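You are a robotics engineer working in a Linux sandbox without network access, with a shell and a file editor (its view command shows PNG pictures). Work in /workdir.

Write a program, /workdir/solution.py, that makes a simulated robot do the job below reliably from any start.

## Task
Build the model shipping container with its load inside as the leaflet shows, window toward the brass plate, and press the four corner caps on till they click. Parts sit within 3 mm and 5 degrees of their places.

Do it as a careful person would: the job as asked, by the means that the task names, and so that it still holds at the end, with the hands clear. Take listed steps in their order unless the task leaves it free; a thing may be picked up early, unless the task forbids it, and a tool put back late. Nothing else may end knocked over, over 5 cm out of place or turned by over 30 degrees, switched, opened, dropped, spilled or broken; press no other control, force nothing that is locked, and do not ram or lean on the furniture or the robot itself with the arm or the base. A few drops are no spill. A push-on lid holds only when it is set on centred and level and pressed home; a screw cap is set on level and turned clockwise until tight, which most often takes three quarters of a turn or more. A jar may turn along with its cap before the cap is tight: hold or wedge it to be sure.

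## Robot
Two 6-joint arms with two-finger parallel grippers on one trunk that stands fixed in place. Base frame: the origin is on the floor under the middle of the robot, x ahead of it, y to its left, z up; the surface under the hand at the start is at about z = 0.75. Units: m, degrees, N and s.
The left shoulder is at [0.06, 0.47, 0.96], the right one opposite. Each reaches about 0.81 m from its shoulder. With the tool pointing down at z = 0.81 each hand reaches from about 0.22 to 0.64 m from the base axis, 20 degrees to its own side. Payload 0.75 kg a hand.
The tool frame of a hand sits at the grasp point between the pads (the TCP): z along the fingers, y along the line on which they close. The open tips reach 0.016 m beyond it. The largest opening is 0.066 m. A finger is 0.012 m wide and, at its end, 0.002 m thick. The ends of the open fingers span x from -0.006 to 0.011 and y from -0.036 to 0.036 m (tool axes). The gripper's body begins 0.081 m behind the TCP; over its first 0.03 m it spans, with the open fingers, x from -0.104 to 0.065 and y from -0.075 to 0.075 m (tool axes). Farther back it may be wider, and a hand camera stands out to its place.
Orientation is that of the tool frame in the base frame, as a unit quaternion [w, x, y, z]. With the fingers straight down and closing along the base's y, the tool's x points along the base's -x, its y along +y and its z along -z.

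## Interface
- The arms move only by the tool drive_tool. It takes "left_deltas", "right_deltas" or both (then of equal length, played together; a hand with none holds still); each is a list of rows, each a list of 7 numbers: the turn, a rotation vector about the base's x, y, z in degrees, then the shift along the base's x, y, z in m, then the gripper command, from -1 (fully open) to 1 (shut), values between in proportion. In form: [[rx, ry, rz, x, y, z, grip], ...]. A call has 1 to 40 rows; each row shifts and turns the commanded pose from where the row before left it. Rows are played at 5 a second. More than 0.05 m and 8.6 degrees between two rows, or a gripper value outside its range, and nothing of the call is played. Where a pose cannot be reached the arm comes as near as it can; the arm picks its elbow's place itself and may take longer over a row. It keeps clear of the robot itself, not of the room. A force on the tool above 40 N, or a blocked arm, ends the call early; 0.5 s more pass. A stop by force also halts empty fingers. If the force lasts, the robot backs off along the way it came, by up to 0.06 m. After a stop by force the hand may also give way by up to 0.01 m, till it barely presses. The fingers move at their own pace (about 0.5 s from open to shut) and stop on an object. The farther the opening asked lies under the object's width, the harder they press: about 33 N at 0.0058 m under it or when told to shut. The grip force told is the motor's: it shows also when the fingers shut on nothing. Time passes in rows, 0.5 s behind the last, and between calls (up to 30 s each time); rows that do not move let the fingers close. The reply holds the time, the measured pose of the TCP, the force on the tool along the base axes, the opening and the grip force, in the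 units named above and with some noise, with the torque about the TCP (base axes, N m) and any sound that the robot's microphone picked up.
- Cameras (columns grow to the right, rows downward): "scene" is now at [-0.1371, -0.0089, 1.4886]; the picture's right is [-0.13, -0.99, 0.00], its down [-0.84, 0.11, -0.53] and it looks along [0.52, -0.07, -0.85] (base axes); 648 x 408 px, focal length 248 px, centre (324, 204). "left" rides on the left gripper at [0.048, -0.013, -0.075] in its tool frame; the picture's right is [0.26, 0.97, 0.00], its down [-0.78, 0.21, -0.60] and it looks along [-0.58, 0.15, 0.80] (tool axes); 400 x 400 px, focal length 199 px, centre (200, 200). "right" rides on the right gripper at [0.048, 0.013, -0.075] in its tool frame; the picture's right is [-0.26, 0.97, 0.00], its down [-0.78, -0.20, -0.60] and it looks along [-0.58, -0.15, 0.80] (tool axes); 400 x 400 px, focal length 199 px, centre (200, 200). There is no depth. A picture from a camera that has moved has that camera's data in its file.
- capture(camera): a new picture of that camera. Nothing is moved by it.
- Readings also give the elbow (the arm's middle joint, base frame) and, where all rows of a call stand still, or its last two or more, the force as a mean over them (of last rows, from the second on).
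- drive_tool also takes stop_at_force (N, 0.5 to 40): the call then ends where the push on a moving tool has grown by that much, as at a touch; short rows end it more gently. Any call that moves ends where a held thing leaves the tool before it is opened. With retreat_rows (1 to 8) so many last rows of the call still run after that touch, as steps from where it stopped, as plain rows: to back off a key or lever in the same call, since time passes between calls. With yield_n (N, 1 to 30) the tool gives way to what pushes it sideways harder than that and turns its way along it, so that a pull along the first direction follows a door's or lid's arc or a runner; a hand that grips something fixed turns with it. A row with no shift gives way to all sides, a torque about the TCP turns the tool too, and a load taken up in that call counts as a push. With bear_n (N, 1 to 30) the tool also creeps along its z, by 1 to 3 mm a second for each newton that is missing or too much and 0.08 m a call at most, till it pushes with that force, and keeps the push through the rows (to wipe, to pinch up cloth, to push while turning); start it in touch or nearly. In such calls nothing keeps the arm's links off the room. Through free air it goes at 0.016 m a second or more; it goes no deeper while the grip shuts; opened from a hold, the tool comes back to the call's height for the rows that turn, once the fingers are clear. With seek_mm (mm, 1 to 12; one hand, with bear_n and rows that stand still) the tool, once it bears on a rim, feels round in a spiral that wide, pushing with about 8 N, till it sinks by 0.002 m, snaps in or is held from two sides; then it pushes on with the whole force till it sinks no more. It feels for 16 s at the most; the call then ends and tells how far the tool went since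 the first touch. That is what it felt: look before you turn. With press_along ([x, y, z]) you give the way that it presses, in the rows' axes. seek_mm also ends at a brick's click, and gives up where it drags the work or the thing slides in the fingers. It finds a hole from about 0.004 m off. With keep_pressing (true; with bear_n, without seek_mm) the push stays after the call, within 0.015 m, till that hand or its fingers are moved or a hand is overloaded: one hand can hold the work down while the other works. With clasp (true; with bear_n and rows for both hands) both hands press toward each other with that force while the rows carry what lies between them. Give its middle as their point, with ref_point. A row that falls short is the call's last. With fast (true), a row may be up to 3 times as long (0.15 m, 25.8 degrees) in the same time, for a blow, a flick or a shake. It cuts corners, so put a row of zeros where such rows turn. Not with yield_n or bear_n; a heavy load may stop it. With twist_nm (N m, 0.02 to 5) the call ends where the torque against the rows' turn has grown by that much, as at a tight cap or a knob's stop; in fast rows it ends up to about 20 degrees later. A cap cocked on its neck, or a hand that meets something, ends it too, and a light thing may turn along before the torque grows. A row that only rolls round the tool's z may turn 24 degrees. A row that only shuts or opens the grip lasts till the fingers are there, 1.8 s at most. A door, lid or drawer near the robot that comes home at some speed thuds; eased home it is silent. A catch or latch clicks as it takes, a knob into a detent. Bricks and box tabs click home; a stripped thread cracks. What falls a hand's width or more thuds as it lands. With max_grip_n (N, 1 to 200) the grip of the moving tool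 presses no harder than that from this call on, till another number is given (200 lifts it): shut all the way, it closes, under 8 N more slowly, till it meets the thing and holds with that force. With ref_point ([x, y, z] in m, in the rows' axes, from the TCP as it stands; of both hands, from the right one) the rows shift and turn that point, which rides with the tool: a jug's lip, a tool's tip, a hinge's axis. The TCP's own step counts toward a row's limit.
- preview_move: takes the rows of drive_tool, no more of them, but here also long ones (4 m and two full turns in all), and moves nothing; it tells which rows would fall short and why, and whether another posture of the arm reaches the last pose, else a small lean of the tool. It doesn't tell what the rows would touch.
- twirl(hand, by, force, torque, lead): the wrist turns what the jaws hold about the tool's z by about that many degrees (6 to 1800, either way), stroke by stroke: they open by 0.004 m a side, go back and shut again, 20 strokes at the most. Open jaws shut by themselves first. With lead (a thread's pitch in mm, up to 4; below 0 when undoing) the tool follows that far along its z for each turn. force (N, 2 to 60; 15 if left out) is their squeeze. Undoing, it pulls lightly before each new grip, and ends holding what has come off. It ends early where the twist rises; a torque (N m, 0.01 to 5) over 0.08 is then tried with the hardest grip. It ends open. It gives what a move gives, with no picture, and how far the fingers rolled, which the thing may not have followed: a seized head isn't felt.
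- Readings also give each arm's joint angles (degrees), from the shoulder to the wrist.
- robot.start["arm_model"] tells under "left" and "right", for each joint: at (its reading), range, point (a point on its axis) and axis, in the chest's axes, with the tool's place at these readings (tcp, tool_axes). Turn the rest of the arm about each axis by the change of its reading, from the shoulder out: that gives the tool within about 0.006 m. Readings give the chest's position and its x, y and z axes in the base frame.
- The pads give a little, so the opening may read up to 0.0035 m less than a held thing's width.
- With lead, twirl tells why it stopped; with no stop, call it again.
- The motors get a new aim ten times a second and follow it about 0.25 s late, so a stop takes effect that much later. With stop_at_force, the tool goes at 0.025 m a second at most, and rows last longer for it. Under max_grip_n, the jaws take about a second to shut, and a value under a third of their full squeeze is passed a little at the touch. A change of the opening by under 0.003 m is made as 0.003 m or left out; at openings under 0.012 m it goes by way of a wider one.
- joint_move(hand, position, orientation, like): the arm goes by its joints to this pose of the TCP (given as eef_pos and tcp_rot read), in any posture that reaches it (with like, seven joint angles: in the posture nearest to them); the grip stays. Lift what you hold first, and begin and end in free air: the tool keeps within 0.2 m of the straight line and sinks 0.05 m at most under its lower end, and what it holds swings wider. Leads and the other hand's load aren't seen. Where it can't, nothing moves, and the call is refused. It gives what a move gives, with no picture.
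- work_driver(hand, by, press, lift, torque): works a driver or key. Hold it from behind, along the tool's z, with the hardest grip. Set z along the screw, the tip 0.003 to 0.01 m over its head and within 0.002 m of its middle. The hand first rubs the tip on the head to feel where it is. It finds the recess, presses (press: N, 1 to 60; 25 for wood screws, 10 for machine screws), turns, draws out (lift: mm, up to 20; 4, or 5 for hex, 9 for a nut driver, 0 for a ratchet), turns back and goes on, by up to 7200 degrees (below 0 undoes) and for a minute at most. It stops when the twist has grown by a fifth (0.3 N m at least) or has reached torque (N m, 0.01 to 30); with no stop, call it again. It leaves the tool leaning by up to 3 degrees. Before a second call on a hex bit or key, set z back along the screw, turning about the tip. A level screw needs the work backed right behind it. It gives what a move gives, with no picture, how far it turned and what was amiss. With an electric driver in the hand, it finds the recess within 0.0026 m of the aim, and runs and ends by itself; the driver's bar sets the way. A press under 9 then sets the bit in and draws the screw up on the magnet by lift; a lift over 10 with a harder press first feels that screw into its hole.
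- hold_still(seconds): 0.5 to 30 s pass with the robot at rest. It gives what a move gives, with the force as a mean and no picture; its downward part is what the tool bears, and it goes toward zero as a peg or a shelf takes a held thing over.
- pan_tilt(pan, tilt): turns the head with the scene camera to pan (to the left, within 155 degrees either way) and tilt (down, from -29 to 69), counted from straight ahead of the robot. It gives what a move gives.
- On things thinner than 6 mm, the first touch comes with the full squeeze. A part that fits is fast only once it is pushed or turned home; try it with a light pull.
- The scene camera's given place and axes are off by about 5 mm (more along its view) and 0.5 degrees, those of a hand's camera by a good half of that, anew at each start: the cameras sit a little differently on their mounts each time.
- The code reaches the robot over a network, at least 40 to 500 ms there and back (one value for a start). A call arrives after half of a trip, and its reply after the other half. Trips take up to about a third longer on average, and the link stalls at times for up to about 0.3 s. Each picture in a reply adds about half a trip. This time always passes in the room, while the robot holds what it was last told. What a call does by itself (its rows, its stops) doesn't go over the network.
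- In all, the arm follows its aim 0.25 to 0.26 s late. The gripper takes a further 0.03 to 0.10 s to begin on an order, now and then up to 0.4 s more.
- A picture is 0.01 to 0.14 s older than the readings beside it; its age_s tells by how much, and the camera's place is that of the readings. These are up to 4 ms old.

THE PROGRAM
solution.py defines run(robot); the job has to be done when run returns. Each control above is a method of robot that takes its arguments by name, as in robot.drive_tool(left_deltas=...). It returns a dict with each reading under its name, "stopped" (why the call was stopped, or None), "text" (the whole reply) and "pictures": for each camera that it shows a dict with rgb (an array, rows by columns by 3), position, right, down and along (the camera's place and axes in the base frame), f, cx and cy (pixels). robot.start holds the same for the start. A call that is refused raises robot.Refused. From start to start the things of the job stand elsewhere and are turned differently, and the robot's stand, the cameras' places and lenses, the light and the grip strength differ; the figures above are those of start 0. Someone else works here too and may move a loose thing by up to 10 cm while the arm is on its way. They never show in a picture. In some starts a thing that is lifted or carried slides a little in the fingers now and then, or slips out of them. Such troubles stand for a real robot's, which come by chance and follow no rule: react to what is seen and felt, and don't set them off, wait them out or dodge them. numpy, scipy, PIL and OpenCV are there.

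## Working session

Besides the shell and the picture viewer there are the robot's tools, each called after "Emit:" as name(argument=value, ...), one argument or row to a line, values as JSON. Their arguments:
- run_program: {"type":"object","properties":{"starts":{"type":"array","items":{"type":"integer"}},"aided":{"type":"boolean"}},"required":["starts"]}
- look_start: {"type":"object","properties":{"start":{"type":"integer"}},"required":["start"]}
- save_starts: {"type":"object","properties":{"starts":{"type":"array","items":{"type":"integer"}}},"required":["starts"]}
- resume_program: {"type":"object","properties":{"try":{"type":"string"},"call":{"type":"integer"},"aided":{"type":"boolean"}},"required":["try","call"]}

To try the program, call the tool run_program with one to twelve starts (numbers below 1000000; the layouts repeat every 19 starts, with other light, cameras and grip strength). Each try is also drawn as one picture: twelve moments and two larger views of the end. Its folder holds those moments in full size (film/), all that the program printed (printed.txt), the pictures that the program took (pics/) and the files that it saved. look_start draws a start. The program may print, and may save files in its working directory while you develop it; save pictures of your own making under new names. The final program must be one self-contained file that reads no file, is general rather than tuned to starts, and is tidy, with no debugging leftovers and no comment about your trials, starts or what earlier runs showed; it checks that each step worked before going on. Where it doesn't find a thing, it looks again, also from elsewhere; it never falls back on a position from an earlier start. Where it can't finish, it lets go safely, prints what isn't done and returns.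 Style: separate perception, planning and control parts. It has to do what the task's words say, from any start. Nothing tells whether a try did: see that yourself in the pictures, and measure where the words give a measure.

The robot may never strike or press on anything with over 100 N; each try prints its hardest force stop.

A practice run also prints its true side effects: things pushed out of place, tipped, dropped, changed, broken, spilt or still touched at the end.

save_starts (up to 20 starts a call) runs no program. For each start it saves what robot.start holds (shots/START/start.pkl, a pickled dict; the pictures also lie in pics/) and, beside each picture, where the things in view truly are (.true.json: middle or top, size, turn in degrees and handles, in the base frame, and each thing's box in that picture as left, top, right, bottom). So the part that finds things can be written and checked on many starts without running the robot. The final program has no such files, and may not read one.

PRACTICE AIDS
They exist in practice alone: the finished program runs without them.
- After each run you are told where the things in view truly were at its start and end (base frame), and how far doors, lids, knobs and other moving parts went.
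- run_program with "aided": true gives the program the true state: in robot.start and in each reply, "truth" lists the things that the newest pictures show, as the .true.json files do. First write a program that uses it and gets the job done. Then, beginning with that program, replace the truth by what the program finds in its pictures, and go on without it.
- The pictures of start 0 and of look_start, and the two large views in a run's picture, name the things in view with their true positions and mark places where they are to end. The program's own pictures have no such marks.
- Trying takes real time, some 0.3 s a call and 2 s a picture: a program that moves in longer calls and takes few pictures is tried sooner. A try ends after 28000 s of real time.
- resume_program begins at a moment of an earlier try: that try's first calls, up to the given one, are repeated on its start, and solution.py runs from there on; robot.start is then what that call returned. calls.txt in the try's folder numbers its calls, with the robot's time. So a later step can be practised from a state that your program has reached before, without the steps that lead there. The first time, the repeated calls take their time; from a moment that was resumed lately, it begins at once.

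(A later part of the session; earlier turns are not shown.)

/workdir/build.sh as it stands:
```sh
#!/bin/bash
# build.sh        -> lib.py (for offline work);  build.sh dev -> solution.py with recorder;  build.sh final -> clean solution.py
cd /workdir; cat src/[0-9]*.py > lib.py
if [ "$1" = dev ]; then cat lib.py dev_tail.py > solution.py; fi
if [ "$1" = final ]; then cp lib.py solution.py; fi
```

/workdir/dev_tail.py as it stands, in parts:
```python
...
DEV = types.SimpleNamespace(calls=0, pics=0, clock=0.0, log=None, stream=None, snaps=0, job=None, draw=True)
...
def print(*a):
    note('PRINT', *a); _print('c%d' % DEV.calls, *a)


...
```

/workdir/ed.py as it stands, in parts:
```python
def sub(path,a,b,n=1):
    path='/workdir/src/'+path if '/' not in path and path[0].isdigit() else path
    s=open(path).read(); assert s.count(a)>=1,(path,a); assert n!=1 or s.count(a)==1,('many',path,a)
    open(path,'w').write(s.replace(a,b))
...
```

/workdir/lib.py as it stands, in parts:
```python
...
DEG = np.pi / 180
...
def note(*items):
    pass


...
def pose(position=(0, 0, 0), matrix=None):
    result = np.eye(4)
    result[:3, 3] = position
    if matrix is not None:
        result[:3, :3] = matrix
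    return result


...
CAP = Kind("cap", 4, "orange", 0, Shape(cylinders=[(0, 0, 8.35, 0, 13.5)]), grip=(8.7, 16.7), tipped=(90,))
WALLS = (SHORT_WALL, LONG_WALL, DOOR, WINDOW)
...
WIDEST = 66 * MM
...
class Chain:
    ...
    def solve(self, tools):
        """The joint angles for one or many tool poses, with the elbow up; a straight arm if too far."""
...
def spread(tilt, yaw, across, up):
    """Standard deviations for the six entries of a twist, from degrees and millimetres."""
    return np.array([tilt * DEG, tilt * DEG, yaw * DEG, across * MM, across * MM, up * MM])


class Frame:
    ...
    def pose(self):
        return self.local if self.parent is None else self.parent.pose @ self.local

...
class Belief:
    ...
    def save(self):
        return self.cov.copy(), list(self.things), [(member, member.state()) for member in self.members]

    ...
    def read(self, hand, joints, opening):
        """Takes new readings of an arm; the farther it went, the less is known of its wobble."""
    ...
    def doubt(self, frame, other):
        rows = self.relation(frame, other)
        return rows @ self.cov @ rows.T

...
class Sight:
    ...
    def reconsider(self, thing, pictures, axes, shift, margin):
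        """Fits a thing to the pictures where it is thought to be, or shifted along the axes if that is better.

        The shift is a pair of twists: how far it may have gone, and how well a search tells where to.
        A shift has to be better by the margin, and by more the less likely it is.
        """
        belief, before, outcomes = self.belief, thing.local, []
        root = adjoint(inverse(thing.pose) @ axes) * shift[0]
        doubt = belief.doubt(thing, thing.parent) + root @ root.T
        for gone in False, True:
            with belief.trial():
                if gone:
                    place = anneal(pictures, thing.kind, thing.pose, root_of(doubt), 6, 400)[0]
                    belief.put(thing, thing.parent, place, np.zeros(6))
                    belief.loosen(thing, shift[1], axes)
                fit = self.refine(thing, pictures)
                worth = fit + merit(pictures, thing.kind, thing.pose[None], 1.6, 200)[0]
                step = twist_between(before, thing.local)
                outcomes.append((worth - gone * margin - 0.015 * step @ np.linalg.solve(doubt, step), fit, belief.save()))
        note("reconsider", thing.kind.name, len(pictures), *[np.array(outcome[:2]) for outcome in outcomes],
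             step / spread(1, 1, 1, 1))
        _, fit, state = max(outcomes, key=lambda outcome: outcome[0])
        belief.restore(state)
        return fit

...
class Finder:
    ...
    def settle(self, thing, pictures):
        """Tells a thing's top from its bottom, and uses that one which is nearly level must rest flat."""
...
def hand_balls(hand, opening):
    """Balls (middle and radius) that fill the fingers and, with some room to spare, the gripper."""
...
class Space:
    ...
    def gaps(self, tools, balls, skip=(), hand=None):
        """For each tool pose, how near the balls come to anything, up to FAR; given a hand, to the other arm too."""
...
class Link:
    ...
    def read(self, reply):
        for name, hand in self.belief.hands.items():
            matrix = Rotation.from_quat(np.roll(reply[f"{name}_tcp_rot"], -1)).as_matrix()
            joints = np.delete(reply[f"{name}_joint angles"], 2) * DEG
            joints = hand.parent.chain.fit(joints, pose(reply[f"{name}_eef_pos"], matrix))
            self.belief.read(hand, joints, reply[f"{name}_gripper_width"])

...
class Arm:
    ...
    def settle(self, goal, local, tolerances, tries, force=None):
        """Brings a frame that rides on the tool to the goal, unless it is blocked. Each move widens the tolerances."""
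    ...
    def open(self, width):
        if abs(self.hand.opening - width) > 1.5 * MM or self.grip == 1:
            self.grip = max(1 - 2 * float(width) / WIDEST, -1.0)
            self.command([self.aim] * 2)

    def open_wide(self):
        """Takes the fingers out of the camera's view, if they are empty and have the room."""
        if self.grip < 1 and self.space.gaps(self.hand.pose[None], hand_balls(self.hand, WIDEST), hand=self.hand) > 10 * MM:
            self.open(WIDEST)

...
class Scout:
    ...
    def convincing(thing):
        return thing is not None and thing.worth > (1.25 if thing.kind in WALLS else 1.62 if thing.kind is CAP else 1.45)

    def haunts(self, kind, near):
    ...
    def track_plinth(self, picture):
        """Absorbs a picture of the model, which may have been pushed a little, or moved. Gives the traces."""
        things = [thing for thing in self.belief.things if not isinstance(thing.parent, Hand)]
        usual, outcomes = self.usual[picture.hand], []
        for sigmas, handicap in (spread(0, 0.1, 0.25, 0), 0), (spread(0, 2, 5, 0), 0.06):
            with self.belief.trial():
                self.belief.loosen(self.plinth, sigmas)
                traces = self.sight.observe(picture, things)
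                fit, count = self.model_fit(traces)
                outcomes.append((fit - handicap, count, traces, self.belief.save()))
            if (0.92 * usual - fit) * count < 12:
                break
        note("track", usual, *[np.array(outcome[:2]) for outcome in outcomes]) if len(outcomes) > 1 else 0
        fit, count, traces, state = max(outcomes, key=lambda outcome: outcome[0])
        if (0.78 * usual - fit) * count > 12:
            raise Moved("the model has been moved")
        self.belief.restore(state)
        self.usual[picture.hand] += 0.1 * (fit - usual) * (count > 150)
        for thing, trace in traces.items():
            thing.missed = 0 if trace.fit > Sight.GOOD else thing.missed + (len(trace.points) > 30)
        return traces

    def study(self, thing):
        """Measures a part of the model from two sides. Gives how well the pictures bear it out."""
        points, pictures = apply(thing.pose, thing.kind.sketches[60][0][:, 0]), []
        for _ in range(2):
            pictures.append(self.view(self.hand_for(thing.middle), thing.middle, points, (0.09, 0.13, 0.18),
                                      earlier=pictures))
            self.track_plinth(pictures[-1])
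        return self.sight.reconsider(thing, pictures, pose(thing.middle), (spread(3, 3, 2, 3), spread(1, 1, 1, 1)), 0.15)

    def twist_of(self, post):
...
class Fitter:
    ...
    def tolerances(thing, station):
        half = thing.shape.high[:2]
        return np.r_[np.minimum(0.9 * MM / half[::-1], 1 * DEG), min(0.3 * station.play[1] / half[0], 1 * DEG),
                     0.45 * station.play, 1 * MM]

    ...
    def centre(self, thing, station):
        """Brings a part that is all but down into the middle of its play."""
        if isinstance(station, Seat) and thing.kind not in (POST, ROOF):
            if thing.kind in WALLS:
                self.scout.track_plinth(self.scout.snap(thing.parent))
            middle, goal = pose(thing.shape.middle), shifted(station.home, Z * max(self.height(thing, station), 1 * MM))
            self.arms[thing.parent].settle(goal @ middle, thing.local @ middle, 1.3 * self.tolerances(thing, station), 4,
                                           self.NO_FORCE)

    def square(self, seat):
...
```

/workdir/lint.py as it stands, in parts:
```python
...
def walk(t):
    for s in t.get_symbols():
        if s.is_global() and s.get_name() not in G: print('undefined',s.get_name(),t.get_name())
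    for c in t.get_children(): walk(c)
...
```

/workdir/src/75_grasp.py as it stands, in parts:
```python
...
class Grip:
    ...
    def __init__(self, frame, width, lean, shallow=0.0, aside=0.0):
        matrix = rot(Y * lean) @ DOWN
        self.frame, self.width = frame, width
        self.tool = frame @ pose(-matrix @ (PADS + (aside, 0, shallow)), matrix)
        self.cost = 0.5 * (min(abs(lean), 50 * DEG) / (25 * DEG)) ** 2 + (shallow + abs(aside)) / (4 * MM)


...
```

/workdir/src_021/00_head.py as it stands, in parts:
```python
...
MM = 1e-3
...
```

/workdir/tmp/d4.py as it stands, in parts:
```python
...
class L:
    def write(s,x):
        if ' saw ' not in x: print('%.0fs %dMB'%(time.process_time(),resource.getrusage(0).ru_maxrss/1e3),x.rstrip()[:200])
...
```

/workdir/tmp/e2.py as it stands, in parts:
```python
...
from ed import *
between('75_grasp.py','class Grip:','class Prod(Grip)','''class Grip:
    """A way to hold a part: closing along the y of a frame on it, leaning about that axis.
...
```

```bash
cd /workdir; python3 - <<'EOF'
from ed import *
sub('75_grasp.py','+ (shallow + abs(aside)) / (4 * MM)','+ (shallow / (3.2 * MM)) ** 2 + abs(aside) / (4 * MM)')
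EOF
./build.sh dev; python3 tmp/k12.py 2>&1; grep -n "note(" src/*.py | awk -F: '{print $1":"$2}' | tr '\n' ' '; awk 'length>120 {print FILENAME":"FNR": "length}' src/*.py; sed -n 1,40p src/00_head.py; cat lint.py | head -40
```

```text
0 0 reach 8.3 right w16.7 open 31 gap 1.9 off [0.  0.  2.5] tool z [ 0. -0. -1.] y [ 0.  1. -0.] -> [-0.  0.  1.] True 1s
180 0 reach 8.4 right w16.7 open 31 gap 1.2 off [0.  0.  2.5] tool z [-0.1  -0.   -0.99] y [ 0.  1. -0.] -> [ 0.  0. -1.] False 6s
90 0 reach 6.8 right w16.7 open 31 gap 1.3 off [-4.5  0.   1. ] tool z [-0.1   0.   -0.99] y [0. 1. 0.] -> [ 0.87 -0.5   0.  ] False 16s
90 180 reach 6.8 right w16.7 open 31 gap 2.0 off [0.  0.  2.5] tool z [ 0. -0. -1.] y [0. 1. 0.] -> [-0.5  -0.87  0.  ] False 6s
90 20 reach 9.2 right w16.7 open 31 gap -0.3 off [-4.5  0.   1. ] tool z [-0.48 -0.4  -0.78] y [-0.33  0.91 -0.26] -> [-0.  0.  1.] True 17s
90 45 reach 10.7 right w16.7 open 31 gap 0.2 off [ 0.  0. 10.] tool z [-0.34 -0.61 -0.72] y [-0.68  0.69 -0.26] -> [-0.  0.  1.] True 17s
90 70 reach 10.1 right w13.5 open 28 gap 1.5 off [-4.5  0.   1. ] tool z [-0.05  0.02 -1.  ] y [ 0.35  0.94 -0.  ] -> [ 0.87 -0.5   0.  ] False 17s
90 90 reach 8.3 right w13.5 open 28 gap 1.8 off [0.  0.  2.5] tool z [-0. -0. -1.] y [ 0.  1. -0.] -> [-0.5   0.87  0.  ] False 6s
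90 135 reach 10.7 right w16.7 open 23 gap 0.7 off [-4.5  0.   1. ] tool z [-0.26  0.56 -0.78] y [0.69 0.68 0.26] -> [ 0.5  -0.87  0.  ] False 14s
peak MB 145.8046875
src/00_head.py:32 src/60_sight.py:118 src/65_find.py:85 src/65_find.py:184 src/75_grasp.py:196 src/75_grasp.py:200 src/78_slide.py:43 src/78_slide.py:184 src/80_move.py:190 src/80_move.py:209 src/85_scout.py:122 src/85_scout.py:173 src/85_scout.py:279 src/85_scout.py:303 src/90_fit.py:42 src/90_fit.py:183 src/90_fit.py:229 src/90_fit.py:248 src/90_fit.py:255 src/90_fit.py:258 src/90_fit.py:276 src/90_fit.py:308 src/90_fit.py:320 src/95_job.py:62 src/60_sight.py:117: 122
src/65_find.py:184: 121
src/75_grasp.py:17: 124
src/80_move.py:221: 124
src/85_scout.py:198: 121
src/85_scout.py:296: 121
src/85_scout.py:303: 125
src/90_fit.py:293: 121
"""Builds the model shipping container of the leaflet with two arms.

The file has five parts: geometry (poses, the kit, the arms), perception (pictures, a filter that
calibrates the arms and follows every part, the search for parts), planning (free space, grasps,
paths, where to slide the plinth), control (moves, grips, insertions) and the job itself.
Lengths are in metres and angles in radians unless a name says otherwise.
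"""
import contextlib
import functools
import itertools

import cv2
import numpy as np
from scipy.linalg import block_diag
from scipy.optimize import linear_sum_assignment
from scipy.spatial import ConvexHull, cKDTree
from scipy.spatial.transform import Rotation

MM = 1e-3
DEG = np.pi / 180
X, Y, Z = np.eye(3)


class Trouble(Exception):
    """A step did not work out."""


class Moved(Trouble):
    """The model is not where it was."""


def note(*items):
    pass


# ======================================================================================
# Geometry: poses
# ======================================================================================

def norm(v, axis=None):
"""crude undefined-name check"""
import ast,builtins,sys,symtable
src=open(sys.argv[1]).read(); top=symtable.symtable(src,'s','exec'); G={s.get_name() for s in top.get_symbols() if s.is_assigned() or s.is_imported() or s.is_namespace()}|set(dir(builtins))
def walk(t):
    for s in t.get_symbols():
        if s.is_global() and s.get_name() not in G: print('undefined',s.get_name(),t.get_name())
    for c in t.get_children(): walk(c)
walk(top)
tree=ast.parse(src); defs={n.name for n in ast.walk(tree) if isinstance(n,ast.FunctionDef)}; attrs={n.attr for n in ast.walk(tree) if isinstance(n,ast.Attribute)}; names={n.id for n in ast.walk(tree) if isinstance(n,ast.Name) and isinstance(n.ctx,ast.Load)}
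print('unused',sorted(d for d in defs if d not in attrs|names and not d.startswith('__')))
stored={n.attr for n in ast.walk(tree) if isinstance(n,ast.Attribute) and isinstance(n.ctx,ast.Store)}|{n.id for n in ast.walk(tree) if isinstance(n,ast.Name) and isinstance(n.ctx,ast.Store)}
own={n.attr for n in ast.walk(tree) if isinstance(n,ast.Attribute) and isinstance(n.ctx,ast.Load) and ast.unparse(n.value).split('.')[0] in('self','arm','scout') }
print('unknown attrs',sorted(own-defs-stored))
```

```bash
cd /workdir; python3 - <<'EOF'
from ed import *
sub('60_sight.py','''                outcomes.append((worth - gone * margin - 0.015 * step @ np.linalg.solve(doubt, step), fit, belief.save()))
''','''                worth -= gone * margin + 0.015 * step @ np.linalg.solve(doubt, step)
                outcomes.append((worth, fit, belief.save()))
''')
sub('75_grasp.py','''        self.cost = 0.5 * (min(abs(lean), 50 * DEG) / (25 * DEG)) ** 2 + (shallow / (3.2 * MM)) ** 2 + abs(aside) / (4 * MM)
''','''        self.cost = 2 * min(abs(lean) / (50 * DEG), 1) ** 2 + (shallow / (3.2 * MM)) ** 2 + abs(aside) / (4 * MM)
''')
sub('80_move.py','''        if self.grip < 1 and self.space.gaps(self.hand.pose[None], hand_balls(self.hand, WIDEST), hand=self.hand) > 10 * MM:
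''','''        room = self.space.gaps(self.hand.pose[None], hand_balls(self.hand, WIDEST), hand=self.hand)[0]
        if self.grip < 1 and room > 10 * MM:
''')
sub('85_scout.py','''        return thing is not None and thing.worth > (1.25 if thing.kind in WALLS else 1.62 if thing.kind is CAP else 1.45)
''','''        """Whether a find is beyond doubt. A wall shows less of itself, and a cap fits fairly well in any pose."""
        return bool(thing) and thing.worth > (1.25 if thing.kind in WALLS else 1.62 if thing.kind is CAP else 1.45)
''')
sub('85_scout.py','''        return self.sight.reconsider(thing, pictures, pose(thing.middle), (spread(3, 3, 2, 3), spread(1, 1, 1, 1)), 0.15)
''','''        shift = spread(3, 3, 2, 3), spread(1, 1, 1, 1)
        return self.sight.reconsider(thing, pictures, pose(thing.middle), shift, 0.15)
''')
sub('85_scout.py','''        note("track", usual, *[np.array(outcome[:2]) for outcome in outcomes]) if len(outcomes) > 1 else 0
''','''        note("track" * (len(outcomes) > 1), usual, *[np.array(outcome[:2]) for outcome in outcomes])
''')
sub('90_fit.py','''            self.arms[thing.parent].settle(goal @ middle, thing.local @ middle, 1.3 * self.tolerances(thing, station), 4,
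                                           self.NO_FORCE)
''','''            tolerances = 1.3 * self.tolerances(thing, station)
            self.arms[thing.parent].settle(goal @ middle, thing.local @ middle, tolerances, 4, self.NO_FORCE)
''')
sub('dev_tail.py','''def note(*items):
    if DEV.log:''','''def note(*items):
    if DEV.log and items[0]:''')
EOF
cat > strip.py <<'EOF'
"""lib.py -> final.py without the note() calls"""
import ast
src=open('/workdir/lib.py').read(); lines=src.split('\n'); drop=set()
for n in ast.walk(ast.parse(src)):
    if isinstance(n,ast.Expr) and isinstance(n.value,ast.Call) and getattr(n.value.func,'id','')=='note':
        drop|=set(range(n.lineno-1,n.end_lineno))
    if isinstance(n,ast.FunctionDef) and n.name=='note':
        drop|=set(range(n.lineno-1,n.end_lineno+2))
out='\n'.join(l for i,l in enumerate(lines) if i not in drop)
assert 'note(' not in out; ast.parse(out)
for i,l in enumerate(out.split('\n')):
    if len(l)>120: print('long',i+1,len(l))
open('/workdir/final.py','w').write(out)
EOF
sed -i 's#then cp lib.py solution.py; fi#then python3 strip.py \&\& cp final.py solution.py; fi#' build.sh; ./build.sh dev; python3 strip.py; python3 lint.py final.py; wc final.py; cat simbatch.sh; (./simbatch.sh tmp/s22 "0.06 0.1 0.1" 5 3 16 ; tail -n 12 tmp/s22* ) 2>&1 | tail -40
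```

```text
unused ['run']
unknown attrs ['Refused', 'T', 'append', 'astype', 'clip', 'copy', 'get', 'items', 'max', 'mean', 'min', 'pop', 'setdefault', 'sum', 'tolist']
  3121  19187 161472 final.py
#!/bin/bash
# simbatch.sh out "slip slide move" seed layouts...
cd /workdir; out=$1; p=$2; seed=$3; shift 3; cp solution.py tmp/sol_$out.py; : > tmp/$out.txt
printf "%s\n" "$@" | SOL=/workdir/tmp/sol_$out.py xargs -P ${PAR:-2} -I{} sh -c "nice python3 sim.py {} $seed $p > tmp/$out.{}.part 2>&1; cat tmp/$out.{}.part >> tmp/$out.txt; rm tmp/$out.{}.part"
cp: cannot create regular file 'tmp/sol_tmp/s22.py': No such file or directory
./simbatch.sh: line 3: tmp/tmp/s22.txt: No such file or directory
sh: line 1: tmp/tmp/s22.3.part: No such file or directory
sh: line 1: tmp/tmp/s22.txt: No such file or directory
sh: line 1: tmp/tmp/s22.16.part: No such file or directory
sh: line 1: tmp/tmp/s22.txt: No such file or directory
rm: cannot remove 'tmp/tmp/s22.3.part': No such file or directory
rm: cannot remove 'tmp/tmp/s22.16.part': No such file or directory
tail: cannot open 'tmp/s22*' for reading: No such file or directory
```

```bash
cd /workdir; ./simbatch.sh s22 "0.06 0.1 0.1" 5 3 16 ; cut -c1-200 tmp/s22.txt | tail -40
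```

```text
== s3_5 OK calls 844 pics 247 clock 2127.3 cpu 151
   c272 SLIDE marble block [ 0.31 -0.15  0.95]
   c286 MOVED drum 0.009
   c341 SLIDE post [0.41 0.23 0.94]
   c409 SLIP post [ 0.37 -0.33  0.94]
   c409 lies [ 0.362 -0.377  0.771] 90.000
   c410 Trouble: the right arm was stopped (the held thing left the tool).
   c435 SLIDE post [ 0.46 -0.54  0.81]
   c600 SLIDE door [ 0.33 -0.26  0.94]
   c630 HIT left hand/post 2.2 mm
   c642 HIT left hand/post 3.7 mm
   c654 HIT right hand/post 1.5 mm
   c665 HIT right hand/post 2.6 mm
   c666 HIT right hand/post 2.3 mm
   c700 SLIP cap [0.385 0.162 0.793]
   c700 lies [0.363 0.166 0.769] 180.000
   c701 Trouble: the left arm was stopped (the held thing left the tool).
   c771 SLIDE cap [0.252 0.407 0.782]
== s16_5 OK calls 1030 pics 333 clock 2611.9 cpu 198
   c426 SLIDE marble block [ 0.44 -0.12  0.88]
   c497 SLIP post [0.44 0.28 0.94]
   c497 lies [0.458 0.341 0.771] 90.000
   c498 Trouble: the left arm was stopped (the held thing left the tool).
   c592 SLIP post [ 0.51 -0.31  0.93]
   c592 lies [ 0.462 -0.38   0.771] 90.000
   c593 Trouble: the right arm was stopped (the held thing left the tool).
   c606 MOVED cap 0.068
   c800 HIT right hand/post 2.4 mm
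   c811 HIT left hand/post 2.5 mm
   c824 HIT right hand/post 3.7 mm
   c824 HIT right hand/plinth 1.7 mm
   c824 HIT right hand/post 7.8 mm
   c837 HIT left hand/plinth 2.0 mm
   c837 HIT left hand/long wall 1.5 mm
   c837 HIT left hand/post 8.0 mm
   c985 SLIP cap [ 0.427 -0.379  0.792]
   c985 lies [ 0.38  -0.369  0.77 ] 90.000
   c986 Trouble: the right arm was stopped (the held thing left the tool).
```

```bash
cd /workdir; ./build.sh dev; cp -r src src_022; cp solution.py tmp/sol022.py; df -h /workdir | tail -1; du -sh runs; free -m
```

```text
/dev/vda        252G   12G   70G  15% /
8.5G	runs
               total        used        free      shared  buff/cache   available
Mem:            3984         345        3454          13         440        3639
Swap:              0           0           0
```

Emit:
run_program(
  starts=[64,65,66,67,68,69,70,71,72,73,74,75],
  aided=true,
)

```text
start 64: the program ran to its end; ended at 5876 s after 2037 calls; force stops 0; side effects: none; picture: runs/022_start64/film.png
truly, at the start (base frame, m): model plinth middle [0.491, -0.009, 0.811], turned -4.0 degrees; model pallet middle [0.34, 0.338, 0.767], turned -99.0 degrees; model pallet middle [0.404, 0.218, 0.77], turned -76.0 degrees; model pallet middle [0.438, -0.258, 0.77], turned -90.0 degrees; model fruit bin middle [0.311, 0.133, 0.772], turned 66.0 degrees; model fruit bin middle [0.438, -0.346, 0.778], turned -90.0 degrees; model marble block middle [0.442, -0.408, 0.785], turned 113.0 degrees; model drum middle [0.278, -0.279, 0.768], turned 87.0 degrees; corner post middle [0.479, 0.35, 0.804], turned -95.0 degrees; corner post middle [0.508, -0.45, 0.804], turned -90.0 degrees; corner post middle [0.475, 0.297, 0.804], turned -95.0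 degrees; corner post middle [0.508, -0.38, 0.804], turned -90.0 degrees; long ribbed wall middle [0.608, -0.35, 0.796], turned -90.0 degrees; short ribbed wall middle [0.464, 0.162, 0.796], turned -95.0 degrees; door panel middle [0.508, -0.275, 0.796], turned -90.0 degrees; window panel middle [0.558, -0.35, 0.796], turned -90.0 degrees
truly, at the end (base frame, m): model plinth middle [0.401, -0.064, 0.811], turned -50.0 degrees; model pallet middle [0.293, 0.313, 0.758], turned -95.0 degrees; model pallet middle [0.36, -0.016, 0.776], turned -50.0 degrees; model pallet middle [0.398, 0.185, 0.787], turned 25.0 degrees; model fruit bin middle [0.311, 0.132, 0.772], turned 66.0 degrees; model fruit bin middle [0.438, -0.346, 0.778], turned -90.0 degrees; model marble block middle [0.442, -0.408, 0.785], turned 113.0 degrees; model drum middle [0.278, -0.279, 0.768], turned 87.0 degrees; corner post middle [0.48, 0.35, 0.804], turned -95.0 degrees; corner post middle [0.508, -0.45, 0.804], turned -90.0 degrees; corner post middle [0.476, 0.297, 0.804], turned -95.0 degrees; corner post middle [0.508, -0.38, 0.804], turned -90.0 degrees; long ribbed wall middle [0.608, -0.35, 0.796], turned -90.0 degrees; short ribbed wall middle [0.466, 0.162, 0.796], turned -95.0 degrees; door panel middle [0.508, -0.275, 0.796], turned -90.0 degrees; window panel middle [0.558, -0.35, 0.796], turned -90.0 degrees
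c1105 Trouble: the fingers missed the pallet.
c1143 Trouble: the fingers missed the pallet.
c1457 Trying again, as the pallet has slid in the fingers.
c1461 Trouble: the pallet sits badly in the fingers.
c1552 Trouble: the pallet does not sit right.
c1965 Trouble: the fingers missed the pallet.
c2032 Trouble: the fingers missed the pallet.
c2037 Not done: pallet, bin, marble block, drum, bin, post, post, post, post, short wall, long wall, window, door, roof, cap, cap, cap, cap.
calls 2037 pics 745 clock 5876.4 cpu 597

start 65: the program ran to its end; ended at 2377 s after 1021 calls; force stops 0; side effects: none; picture: runs/022_start65/film.png
truly, at the start (base frame, m): model plinth middle [0.501, -0.056, 0.811], turned 14.0 degrees; model pallet middle [0.325, 0.355, 0.77], turned 15.0 degrees; model pallet middle [0.364, 0.249, 0.77], turned -88.0 degrees; model pallet middle [0.438, -0.275, 0.77], turned 176.0 degrees; model fruit bin middle [0.339, 0.118, 0.778], turned -10.0 degrees; model fruit bin middle [0.438, -0.346, 0.778], turned -90.0 degrees; model marble block middle [0.438, -0.432, 0.785], turned -90.0 degrees; model drum middle [0.285, -0.397, 0.768], turned -87.0 degrees; corner post middle [0.441, 0.355, 0.804], turned -88.0 degrees; corner post middle [0.508, -0.45, 0.804], turned -90.0 degrees; corner post middle [0.443, 0.302, 0.804], turned -88.0 degrees; corner post middle [0.508, -0.38, 0.804], turned -90.0 degrees; long ribbed wall middle [0.608, -0.35, 0.796], turned -90.0 degrees; short ribbed wall middle [0.446, 0.167, 0.796], turned -88.0 degrees; door panel middle [0.508, -0.275, 0.796], turned -90.0 degrees; window panel middle [0.558, -0.35, 0.796], turned -90.0 degrees
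truly, at the end (base frame, m): model plinth middle [0.401, -0.056, 0.811], turned -9.0 degrees; corner post middle [0.297, 0.004, 0.815], turned 170.0 degrees; corner post middle [0.52, -0.033, 0.815], turned -9.0 degrees; corner post middle [0.282, -0.08, 0.815], turned 171.0 degrees; long ribbed wall middle [0.408, -0.014, 0.815], turned -9.0 degrees; short ribbed wall middle [0.29, -0.038, 0.815], turned -99.0 degrees; container roof middle [0.401, -0.056, 0.869], turned 171.0 degrees; corner cap middle [0.296, 0.004, 0.87], turned -114.0 degrees; corner cap middle [0.519, -0.032, 0.87], turned 180.0 degrees; corner cap middle [0.283, -0.081, 0.87], turned 165.0 degrees; corner cap middle [0.506, -0.117, 0.87], turned -100.0 degrees; right model board middle [0.478, -0.35, 0.763], turned -90.0 degrees; left model board middle [0.464, 0.248, 0.763], turned -88.0 degrees
c392 Trouble: the right arm was stopped (stopped in row 7 (right hand): the held thing left the tool; the commanded pose is now the measured one).
c495 Trouble: the right arm was stopped (stopped in row 24 (right hand): the held thing left the tool; the commanded pose is now the measured one).
c575 Trouble: the model has been moved.
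c588 Trouble: the model has been moved.
c593 Trouble: no grip brings the long wall to its place.
c625 Trouble: the model has been moved.
c638 Trouble: the model has been moved.
c646 Trouble: no grip brings the long wall to its place.
c682 Trouble: the model has been moved.
c696 Trouble: the model has been moved.
c1021 The container is built.
calls 1021 pics 270 clock 2376.9 cpu 151

start 66: the program ran to its end; ended at 1891 s after 808 calls; force stops 0; side effects: none; picture: runs/022_start66/film.png
truly, at the start (base frame, m): model plinth middle [0.493, -0.15, 0.811], turned -90.0 degrees; model pallet middle [0.35, 0.234, 0.77], turned -25.0 degrees; model pallet middle [0.378, 0.154, 0.77], turned -90.0 degrees; model pallet middle [0.318, -0.31, 0.766], turned 114.0 degrees; model fruit bin middle [0.318, 0.055, 0.775], turned 37.0 degrees; model fruit bin middle [0.425, -0.465, 0.778], turned 92.0 degrees; model marble block middle [0.432, -0.554, 0.785], turned 27.0 degrees; model drum middle [0.375, -0.386, 0.786], turned -93.0 degrees; corner post middle [0.458, 0.258, 0.804], turned -90.0 degrees; corner post middle [0.508, -0.55, 0.804], turned -90.0 degrees; corner post middle [0.458, 0.205, 0.804], turned -90.0 degrees; corner post middle [0.508, -0.48, 0.804], turned -90.0 degrees; long ribbed wall middle [0.608, -0.45, 0.796], turned -90.0 degrees; short ribbed wall middle [0.458, 0.07, 0.796], turned -90.0 degrees; door panel middle [0.508, -0.375, 0.796], turned -90.0 degrees; window panel middle [0.558, -0.45, 0.796], turned -90.0 degrees
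truly, at the end (base frame, m): model plinth middle [0.322, -0.116, 0.811], turned -87.0 degrees; model pallet middle [0.318, -0.053, 0.776], turned -87.0 degrees; model pallet middle [0.322, -0.116, 0.776], turned -177.0 degrees; model pallet middle [0.324, -0.18, 0.776], turned 93.0 degrees; model fruit bin middle [0.318, -0.052, 0.795], turned 93.0 degrees; model marble block middle [0.322, -0.116, 0.802], turned 93.0 degrees; model drum middle [0.324, -0.18, 0.803], turned -60.0 degrees; corner post middle [0.273, -0.006, 0.815], turned -178.0 degrees; corner post middle [0.37, -0.227, 0.815], turned -87.0 degrees; corner post middle [0.284, -0.231, 0.815], turned 3.0 degrees; door panel middle [0.327, -0.229, 0.815], turned -177.0 degrees; window panel middle [0.278, -0.119, 0.815], turned -87.0 degrees; container roof middle [0.322, -0.116, 0.869], turned -87.0 degrees; corner cap middle [0.273, -0.006, 0.87], turned 73.0 degrees; corner cap middle [0.37, -0.227, 0.87], turned -128.0 degrees; corner cap middle [0.284, -0.231, 0.87], turned -135.0 degrees
c808 The container is built.
calls 808 pics 207 clock 1890.5 cpu 117

start 67: the program ran to its end; ended at 2156 s after 899 calls; force stops 0; side effects: none; picture: runs/022_start67/film.png
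truly, at the start (base frame, m): model plinth middle [0.505, 0.055, 0.811], turned -97.0 degrees; model pallet middle [0.335, 0.431, 0.769], turned 66.0 degrees; model pallet middle [0.356, 0.335, 0.77], turned -23.0 degrees; model pallet middle [0.434, -0.154, 0.77], turned -88.0 degrees; model fruit bin middle [0.571, 0.268, 0.778], turned 83.0 degrees; model fruit bin middle [0.456, -0.253, 0.778], turned 93.0 degrees; model marble block middle [0.462, -0.33, 0.785], turned -60.0 degrees; model drum middle [0.354, -0.218, 0.786], turned -125.0 degrees; corner post middle [0.469, 0.457, 0.804], turned -91.0 degrees; corner post middle [0.512, -0.343, 0.804], turned -88.0 degrees; corner post middle [0.468, 0.404, 0.804], turned -91.0 degrees; corner post middle [0.509, -0.273, 0.804], turned -88.0 degrees; long ribbed wall middle [0.608, -0.239, 0.796], turned -88.0 degrees; short ribbed wall middle [0.467, 0.269, 0.796], turned -91.0 degrees; door panel middle [0.505, -0.168, 0.796], turned -88.0 degrees; window panel middle [0.558, -0.241, 0.796], turned -88.0 degrees
truly, at the end (base frame, m): model plinth middle [0.33, 0.031, 0.811], turned -89.0 degrees; model pallet middle [0.331, 0.031, 0.776], turned -89.0 degrees; model pallet middle [0.33, 0.095, 0.776], turned -89.0 degrees; model pallet middle [0.331, -0.033, 0.776], turned 1.0 degrees; model fruit bin middle [0.329, 0.096, 0.795], turned -179.0 degrees; corner post middle [0.285, 0.143, 0.815], turned -179.0 degrees; corner post middle [0.289, -0.083, 0.815], turned 1.0 degrees; window panel middle [0.287, 0.03, 0.815], turned -89.0 degrees; container roof middle [0.33, 0.031, 0.869], turned 91.0 degrees; corner cap middle [0.375, -0.082, 0.87], turned 90.0 degrees; corner cap middle [0.285, 0.143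, 0.87], turned 112.0 degrees; corner cap middle [0.289, -0.083, 0.87], turned 91.0 degrees; left model board middle [0.488, 0.349, 0.763], turned -91.0 degrees; right model board middle [0.479, -0.244, 0.763], turned -88.0 degrees
c160 Trouble: the left arm was stopped (stopped in row 21 (left hand): the held thing left the tool; the commanded pose is now the measured one).
c559 Trying again, as the long wall is caught on something.
c802 Trying again, as the cap is caught on something.
c899 The container is built.
calls 899 pics 224 clock 2156.0 cpu 120

start 68: the program ran to its end; ended at 1884 s after 810 calls; force stops 0; side effects: none; picture: runs/022_start68/film.png
truly, at the start (base frame, m): model plinth middle [0.526, -0.05, 0.811], turned 57.0 degrees; model pallet middle [0.359, 0.374, 0.77], turned -2.0 degrees; model pallet middle [0.378, 0.254, 0.77], turned -90.0 degrees; model pallet middle [0.422, -0.267, 0.77], turned -89.0 degrees; model fruit bin middle [0.313, 0.107, 0.772], turned -49.0 degrees; model fruit bin middle [0.423, -0.355, 0.778], turned -89.0 degrees; model marble block middle [0.425, -0.441, 0.785], turned -89.0 degrees; model drum middle [0.344, -0.288, 0.786], turned 109.0 degrees; corner post middle [0.458, 0.358, 0.804], turned -90.0 degrees; corner post middle [0.495, -0.458, 0.804], turned -89.0 degrees; corner post middle [0.458, 0.305, 0.804], turned -90.0 degrees; corner post middle [0.494, -0.388, 0.804], turned -89.0 degrees; long ribbed wall middle [0.593, -0.356, 0.796], turned -89.0 degrees; short ribbed wall middle [0.458, 0.17, 0.796], turned -90.0 degrees; door panel middle [0.492, -0.283, 0.796], turned -89.0 degrees; window panel middle [0.543, -0.357, 0.796], turned -89.0 degrees
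truly, at the end (base frame, m): model plinth middle [0.404, -0.042, 0.811], turned -17.0 degrees; corner post middle [0.308, 0.031, 0.815], turned -107.0 degrees; corner post middle [0.5, -0.115, 0.815], turned -16.0 degrees; corner post middle [0.283, -0.05, 0.815], turned 164.0 degrees; corner post middle [0.525, -0.033, 0.815], turned 163.0 degrees; long ribbed wall middle [0.416, 0.0, 0.815], turned 163.0 degrees; short ribbed wall middle [0.295, -0.009, 0.815], turned -107.0 degrees; window panel middle [0.392, -0.083, 0.815], turned 164.0 degrees; container roof middle [0.403, -0.041, 0.869], turned -17.0 degrees; corner cap middle [0.308, 0.032, 0.87], turned -10.0 degrees; corner cap middle [0.524, -0.033, 0.87], turned 141.0 degrees; corner cap middle [0.5, -0.115, 0.87], turned -146.0 degrees; corner cap middle [0.283, -0.051, 0.87], turned -122.0 degrees; right model board middle [0.466, -0.358, 0.763], turned -89.0 degrees; left model board middle [0.478, 0.25, 0.763], turned -90.0 degrees
c810 The container is built.
calls 810 pics 200 clock 1884.4 cpu 97

start 69: the program ran to its end; ended at 1677 s after 691 calls; force stops 0; side effects: none; picture: runs/022_start69/film.png
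truly, at the start (base frame, m): model plinth middle [0.497, -0.054, 0.811], turned -91.0 degrees; model pallet middle [0.364, 0.372, 0.77], turned -146.0 degrees; model pallet middle [0.383, 0.288, 0.77], turned 83.0 degrees; model pallet middle [0.443, -0.272, 0.77], turned -84.0 degrees; model fruit bin middle [0.328, 0.15, 0.778], turned -158.0 degrees; model fruit bin middle [0.436, -0.341, 0.778], turned 85.0 degrees; model marble block middle [0.474, -0.404, 0.785], turned -112.0 degrees; model drum middle [0.335, -0.252, 0.786], turned 76.0 degrees; corner post middle [0.455, 0.357, 0.804], turned -92.0 degrees; corner post middle [0.533, -0.455, 0.804], turned -84.0 degrees; corner post middle [0.454, 0.304, 0.804], turned -92.0 degrees; corner post middle [0.526, -0.386, 0.804], turned -84.0 degrees; long ribbed wall middle [0.622, -0.345, 0.796], turned -84.0 degrees; short ribbed wall middle [0.45, 0.169, 0.796], turned -92.0 degrees; door panel middle [0.514, -0.281, 0.796], turned -84.0 degrees; window panel middle [0.572, -0.35, 0.796], turned -84.0 degrees
truly, at the end (base frame, m): model plinth middle [0.346, -0.049, 0.811], turned -88.0 degrees; model pallet middle [0.346, -0.049, 0.776], turned 92.0 degrees; model pallet middle [0.343, 0.016, 0.776], turned 3.0 degrees; model pallet middle [0.35, -0.112, 0.776], turned 2.0 degrees; model fruit bin middle [0.343, 0.016, 0.795], turned -177.0 degrees; model marble block middle [0.347, -0.049, 0.802], turned 3.0 degrees; model drum middle [0.349, -0.113, 0.803], turned 94.0 degrees; corner post middle [0.299, 0.062, 0.815], turned -178.0 degrees; corner post middle [0.309, -0.163, 0.815], turned 3.0 degrees; window panel middle [0.303, -0.051, 0.815], turned -87.0 degrees; container roof middle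 [0.346, -0.048, 0.869], turned -88.0 degrees; corner cap middle [0.384, 0.066, 0.87], turned 135.0 degrees; corner cap middle [0.394, -0.16, 0.87], turned -48.0 degrees; corner cap middle [0.308, -0.164, 0.87], turned 128.0 degrees; corner cap middle [0.299, 0.062, 0.87], turned -142.0 degrees; right model board middle [0.494, -0.359, 0.763], turned -84.0 degrees
c691 The container is built.
calls 691 pics 178 clock 1676.9 cpu 86

start 70: the program ran to its end; ended at 1783 s after 762 calls; force stops 0; side effects: none; picture: runs/022_start70/film.png
truly, at the start (base frame, m): model plinth middle [0.492, -0.058, 0.811], turned -93.0 degrees; model pallet middle [0.33, 0.322, 0.768], turned -113.0 degrees; model pallet middle [0.325, 0.206, 0.769], turned 64.0 degrees; model pallet middle [0.337, -0.313, 0.77], turned -70.0 degrees; model fruit bin middle [0.306, 0.111, 0.772], turned 126.0 degrees; model fruit bin middle [0.438, -0.346, 0.778], turned -90.0 degrees; model marble block middle [0.43, -0.433, 0.785], turned 83.0 degrees; model drum middle [0.373, -0.172, 0.768], turned 3.0 degrees; corner post middle [0.466, 0.343, 0.804], turned -93.0 degrees; corner post middle [0.508, -0.45, 0.804], turned -90.0 degrees; corner post middle [0.463, 0.29, 0.804], turned -93.0 degrees; corner post middle [0.508, -0.38, 0.804], turned -90.0 degrees; long ribbed wall middle [0.608, -0.35, 0.796], turned -90.0 degrees; short ribbed wall middle [0.456, 0.156, 0.796], turned -93.0 degrees; door panel middle [0.508, -0.275, 0.796], turned -90.0 degrees; window panel middle [0.558, -0.35, 0.796], turned -90.0 degrees
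truly, at the end (base frame, m): model plinth middle [0.39, -0.056, 0.811], turned -57.0 degrees; model pallet middle [0.39, -0.055, 0.776], turned 33.0 degrees; model pallet middle [0.355, -0.002, 0.776], turned 33.0 degrees; model pallet middle [0.425, -0.109, 0.776], turned -57.0 degrees; model fruit bin middle [0.355, -0.002, 0.795], turned -147.0 degrees; corner post middle [0.292, 0.015, 0.815], turned -147.0 degrees; corner post middle [0.488, -0.127, 0.815], turned -57.0 degrees; corner post middle [0.364, 0.062, 0.815], turned -146.0 degrees; corner post middle [0.415, -0.174, 0.815], turned -57.0 degrees; long ribbed wall middle [0.426, -0.032, 0.815], turned -57.0 degrees; short ribbed wall middle [0.328, 0.039, 0.815], turned -147.0 degrees; window panel middle [0.354, -0.079, 0.815], turned -57.0 degrees; container roof middle [0.39, -0.056, 0.869], turned -57.0 degrees; corner cap middle [0.364, 0.062, 0.87], turned -12.0 degrees; corner cap middle [0.415, -0.174, 0.87], turned -92.0 degrees; corner cap middle [0.487, -0.127, 0.87], turned -65.0 degrees
c762 The container is built.
calls 762 pics 206 clock 1782.6 cpu 133

start 71: the program ran to its end; ended at 2124 s after 905 calls; force stops 0; side effects: none; picture: runs/022_start71/film.png
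truly, at the start (base frame, m): model plinth middle [0.501, 0.016, 0.811], turned 26.0 degrees; model pallet middle [0.34, 0.486, 0.768], turned 27.0 degrees; model pallet middle [0.406, 0.306, 0.77], turned -12.0 degrees; model pallet middle [0.412, -0.187, 0.77], turned -75.0 degrees; model fruit bin middle [0.322, 0.192, 0.766], turned 170.0 degrees; model fruit bin middle [0.426, -0.263, 0.778], turned -136.0 degrees; model marble block middle [0.424, -0.332, 0.785], turned -90.0 degrees; model drum middle [0.334, -0.185, 0.786], turned 99.0 degrees; corner post middle [0.458, 0.458, 0.804], turned -90.0 degrees; corner post middle [0.494, -0.351, 0.804], turned -90.0 degrees; corner post middle [0.458, 0.405, 0.804], turned -90.0 degrees; corner post middle [0.494, -0.281, 0.804], turned -90.0 degrees; long ribbed wall middle [0.594, -0.252, 0.796], turned -90.0 degrees; short ribbed wall middle [0.458, 0.27, 0.796], turned -90.0 degrees; door panel middle [0.495, -0.176, 0.796], turned -90.0 degrees; window panel middle [0.544, -0.251, 0.796], turned -90.0 degrees
truly, at the end (base frame, m): model plinth middle [0.388, -0.007, 0.811], turned -3.0 degrees; corner post middle [0.503, 0.031, 0.815], turned 87.0 degrees; corner post middle [0.277, 0.042, 0.815], turned 177.0 degrees; corner post middle [0.273, -0.044, 0.815], turned -2.0 degrees; long ribbed wall middle [0.39, 0.036, 0.815], turned 177.0 degrees; short ribbed wall middle [0.275, -0.001, 0.815], turned -93.0 degrees; container roof middle [0.387, -0.007, 0.869], turned -3.0 degrees; corner cap middle [0.503, 0.031, 0.87], turned -158.0 degrees; corner cap middle [0.277, 0.042, 0.87], turned -95.0 degrees; corner cap middle [0.273, -0.044, 0.87], turned -8.0 degrees; corner cap middle [0.498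, -0.055, 0.87], turned -99.0 degrees; left model board middle [0.478, 0.35, 0.763], turned -90.0 degrees; right model board middle [0.467, -0.251, 0.763], turned -91.0 degrees
c201 Trying again, as the pallet sits badly in the fingers.
c204 Trouble: the pallet sits badly in the fingers.
c905 The container is built.
calls 905 pics 226 clock 2123.4 cpu 127

start 72: the program ran to its end; ended at 1831 s after 779 calls; force stops 0; side effects: none; picture: runs/022_start72/film.png
truly, at the start (base frame, m): model plinth middle [0.521, -0.049, 0.811], turned -99.0 degrees; model pallet middle [0.335, 0.364, 0.77], turned 51.0 degrees; model pallet middle [0.34, 0.252, 0.77], turned 73.0 degrees; model pallet middle [0.466, -0.248, 0.77], turned 96.0 degrees; model fruit bin middle [0.309, 0.134, 0.772], turned 171.0 degrees; model fruit bin middle [0.438, -0.346, 0.778], turned -90.0 degrees; model marble block middle [0.438, -0.432, 0.785], turned -90.0 degrees; model drum middle [0.361, -0.224, 0.786], turned -29.0 degrees; corner post middle [0.458, 0.358, 0.804], turned -90.0 degrees; corner post middle [0.508, -0.45, 0.804], turned -90.0 degrees; corner post middle [0.458, 0.305, 0.804], turned -90.0 degrees; corner post middle [0.508, -0.38, 0.804], turned -90.0 degrees; long ribbed wall middle [0.608, -0.35, 0.796], turned -90.0 degrees; short ribbed wall middle [0.458, 0.17, 0.796], turned -90.0 degrees; door panel middle [0.508, -0.275, 0.796], turned -90.0 degrees; window panel middle [0.558, -0.35, 0.796], turned -90.0 degrees
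truly, at the end (base frame, m): model plinth middle [0.391, -0.046, 0.811], turned -63.0 degrees; model pallet middle [0.391, -0.046, 0.776], turned -63.0 degrees; model pallet middle [0.361, 0.011, 0.776], turned 27.0 degrees; model pallet middle [0.419, -0.103, 0.776], turned 117.0 degrees; model fruit bin middle [0.361, 0.012, 0.795], turned -63.0 degrees; corner post middle [0.301, 0.034, 0.815], turned -153.0 degrees; corner post middle [0.403, -0.166, 0.815], turned -63.0 degrees; corner post middle [0.377, 0.074, 0.815], turned -153.0 degrees; corner post middle [0.48, -0.127, 0.815], turned -63.0 degrees; long ribbed wall middle [0.429, -0.026, 0.815], turned -63.0 degrees; short ribbed wall middle [0.339, 0.054, 0.815], turned 27.0 degrees; window panel middle [0.352, -0.066, 0.815], turned -63.0 degrees; container roof middle [0.39, -0.046, 0.869], turned -63.0 degrees; corner cap middle [0.377, 0.074, 0.87], turned 107.0 degrees; corner cap middle [0.404, -0.166, 0.87], turned 122.0 degrees; corner cap middle [0.301, 0.035, 0.87], turned 33.0 degrees
c779 The container is built.
calls 779 pics 205 clock 1831.4 cpu 113

start 73: the program ran to its end; ended at 1813 s after 809 calls; force stops 0; side effects: none; picture: runs/022_start73/film.png
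truly, at the start (base frame, m): model plinth middle [0.503, -0.01, 0.811], turned -23.0 degrees; model pallet middle [0.34, 0.398, 0.77], turned 104.0 degrees; model pallet middle [0.334, 0.29, 0.77], turned -72.0 degrees; model pallet middle [0.465, -0.209, 0.77], turned -18.0 degrees; model fruit bin middle [0.358, 0.175, 0.778], turned 67.0 degrees; model fruit bin middle [0.439, -0.286, 0.778], turned -92.0 degrees; model marble block middle [0.436, -0.372, 0.785], turned -92.0 degrees; model drum middle [0.363, -0.196, 0.786], turned -92.0 degrees; corner post middle [0.434, 0.389, 0.804], turned -90.0 degrees; corner post middle [0.506, -0.392, 0.804], turned -92.0 degrees; corner post middle [0.435, 0.336, 0.804], turned -90.0 degrees; corner post middle [0.508, -0.322, 0.804], turned -92.0 degrees; long ribbed wall middle [0.609, -0.295, 0.796], turned -92.0 degrees; short ribbed wall middle [0.435, 0.201, 0.796], turned -90.0 degrees; door panel middle [0.511, -0.217, 0.796], turned -92.0 degrees; window panel middle [0.559, -0.294, 0.796], turned -92.0 degrees
truly, at the end (base frame, m): model plinth middle [0.383, -0.008, 0.811], turned -5.0 degrees; corner post middle [0.275, 0.044, 0.815], turned 175.0 degrees; corner post middle [0.267, -0.041, 0.815], turned -5.0 degrees; corner post middle [0.5, 0.025, 0.815], turned 85.0 degrees; long ribbed wall middle [0.387, 0.035, 0.815], turned 175.0 degrees; short ribbed wall middle [0.271, 0.002, 0.815], turned -95.0 degrees; container roof middle [0.383, -0.007, 0.869], turned -5.0 degrees; corner cap middle [0.5, 0.025, 0.87], turned 22.0 degrees; corner cap middle [0.267, -0.041, 0.87], turned 134.0 degrees; corner cap middle [0.274, 0.045, 0.87], turned -53.0 degrees; left model board middle [0.456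, 0.283, 0.763], turned -90.0 degrees; right model board middle [0.48, -0.292, 0.763], turned -92.0 degrees
c83 While sliding the plinth, the model has been moved.
c236 Trouble: the right arm was stopped (stopped in row 9 (right hand): the held thing left the tool; the commanded pose is now the measured one).
c725 Trying again, as the cap has slid in the fingers.
c809 The container is built.
calls 809 pics 211 clock 1813.1 cpu 108

start 74: the program ran to its end; ended at 1887 s after 732 calls; force stops 0; side effects: none; picture: runs/022_start74/film.png
truly, at the start (base frame, m): model plinth middle [0.508, -0.105, 0.811], turned -84.0 degrees; model pallet middle [0.368, 0.259, 0.77], turned 120.0 degrees; model pallet middle [0.43, 0.122, 0.77], turned -21.0 degrees; model pallet middle [0.354, -0.518, 0.77], turned 14.0 degrees; model fruit bin middle [0.357, 0.087, 0.778], turned -13.0 degrees; model fruit bin middle [0.438, -0.396, 0.778], turned -90.0 degrees; model marble block middle [0.438, -0.482, 0.785], turned -90.0 degrees; model drum middle [0.396, -0.331, 0.786], turned -118.0 degrees; corner post middle [0.474, 0.294, 0.804], turned -89.0 degrees; corner post middle [0.508, -0.5, 0.804], turned -90.0 degrees; corner post middle [0.475, 0.241, 0.804], turned -89.0 degrees; corner post middle [0.508, -0.43, 0.804], turned -90.0 degrees; long ribbed wall middle [0.608, -0.4, 0.796], turned -90.0 degrees; short ribbed wall middle [0.478, 0.106, 0.796], turned -89.0 degrees; door panel middle [0.508, -0.325, 0.796], turned -90.0 degrees; window panel middle [0.558, -0.4, 0.796], turned -90.0 degrees
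truly, at the end (base frame, m): model plinth middle [0.358, -0.099, 0.811], turned -87.0 degrees; model pallet middle [0.358, -0.099, 0.776], turned 3.0 degrees; model pallet middle [0.354, -0.035, 0.776], turned -87.0 degrees; model pallet middle [0.361, -0.162, 0.776], turned 3.0 degrees; model fruit bin middle [0.355, -0.035, 0.795], turned -87.0 degrees; model marble block middle [0.358, -0.099, 0.802], turned 3.0 degrees; model drum middle [0.362, -0.162, 0.803], turned -86.0 degrees; corner post middle [0.31, 0.011, 0.815], turned -177.0 degrees; corner post middle [0.321, -0.214, 0.815], turned -87.0 degrees; window panel middle [0.315, -0.101, 0.815], turned -87.0 degrees; container roof middle [0.358, -0.1, 0.869], turned -87.0 degrees; corner cap middle [0.395, 0.016, 0.87], turned -20.0 degrees; corner cap middle [0.407, -0.21, 0.87], turned -109.0 degrees; corner cap middle [0.321, -0.214, 0.87], turned -40.0 degrees; corner cap middle [0.309, 0.012, 0.87], turned -96.0 degrees; right model board middle [0.483, -0.4, 0.763], turned -90.0 degrees
c732 The container is built.
calls 732 pics 189 clock 1886.7 cpu 98

start 75: the program ran to its end; ended at 206 s after 73 calls; force stops 0; side effects: none; picture: runs/022_start75/film.png
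truly, at the start (base frame, m): model plinth middle [0.455, -0.105, 0.811], turned -97.0 degrees; model pallet middle [0.299, 0.303, 0.77], turned -110.0 degrees; model pallet middle [0.331, 0.218, 0.77], turned -70.0 degrees; model pallet middle [0.388, -0.308, 0.77], turned -90.0 degrees; model fruit bin middle [0.328, 0.142, 0.778], turned -22.0 degrees; model fruit bin middle [0.388, -0.396, 0.778], turned -90.0 degrees; model marble block middle [0.413, -0.472, 0.785], turned -7.0 degrees; model drum middle [0.232, -0.49, 0.768], turned -89.0 degrees; corner post middle [0.408, 0.308, 0.804], turned -90.0 degrees; corner post middle [0.458, -0.5, 0.804], turned -90.0 degrees; corner post middle [0.408, 0.255, 0.804], turned -90.0 degrees; corner post middle [0.458, -0.43, 0.804], turned -90.0 degrees; long ribbed wall middle [0.558, -0.4, 0.796], turned -90.0 degrees; short ribbed wall middle [0.408, 0.12, 0.796], turned -90.0 degrees; door panel middle [0.458, -0.325, 0.796], turned -90.0 degrees; window panel middle [0.508, -0.4, 0.796], turned -90.0 degrees
truly, at the end (base frame, m): model plinth middle [0.455, -0.105, 0.811], turned -97.0 degrees; model pallet middle [0.299, 0.303, 0.77], turned -110.0 degrees; model pallet middle [0.331, 0.218, 0.77], turned -70.0 degrees; model pallet middle [0.388, -0.308, 0.77], turned -90.0 degrees; model fruit bin middle [0.328, 0.142, 0.778], turned -22.0 degrees; model fruit bin middle [0.388, -0.396, 0.778], turned -90.0 degrees; model marble block middle [0.413, -0.472, 0.785], turned -7.0 degrees; model drum middle [0.232, -0.49, 0.768], turned -89.0 degrees; corner post middle [0.408, 0.308, 0.804], turned -90.0 degrees; corner post middle [0.458, -0.5, 0.804], turned -90.0 degrees; corner post middle [0.408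, 0.255, 0.804], turned -90.0 degrees; corner post middle [0.458, -0.43, 0.804], turned -90.0 degrees; long ribbed wall middle [0.558, -0.4, 0.796], turned -90.0 degrees; short ribbed wall middle [0.408, 0.12, 0.796], turned -90.0 degrees; door panel middle [0.458, -0.325, 0.796], turned -90.0 degrees; window panel middle [0.508, -0.4, 0.796], turned -90.0 degrees
c73 Traceback (most recent call last):
  File "solution.py", line 3286, in run
    if not RESUME: job.prepare()
                   ~~~~~~~~~~~^^
  File "solution.py", line 3268, in prepare
    _prepare(self)
    ~~~~~~~~^^^^^^
  File "solution.py", line 3115, in prepare
    self.scout.survey()
    ~~~~~~~~~~~~~~~~~^^
  File "solution.py", line 2446, in survey
    self.find_all(pictures, centre)
    ~~~~~~~~~~~~~^^^^^^^^^^^^^^^^^^
  File "solution.py", line 2476, in find_all
    while len(self.belief.all(kind)) < kind.count and self.search(kind):
                                                      ~~~~~~~~~~~^^^^^^
  File "solution.py", line 2501, in search
    for spots in self.haunts(kind, near):
                 ~~~~~~~~~~~^^^^^^^^^^^^
  File "solution.py", line 2492, in haunts
    yield from self.finder.hints(scene, kind, 3)[:, None] + np.array([(-2, 0, 0), (2, 0, 0)]) * 0.01
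               ~~~~~~~~~~~~~~~~~~~~~~~~~~~~~~~~~~~~~~~~~~~^~~~~~~~~~~~~~~~~~~~~~~~~~~~~~~~~~~~~~~~~~
ValueError: operands could not be broadcast together with shapes (0,1) (2,3) 

calls 73 pics 33 clock 205.2 cpu 38
```

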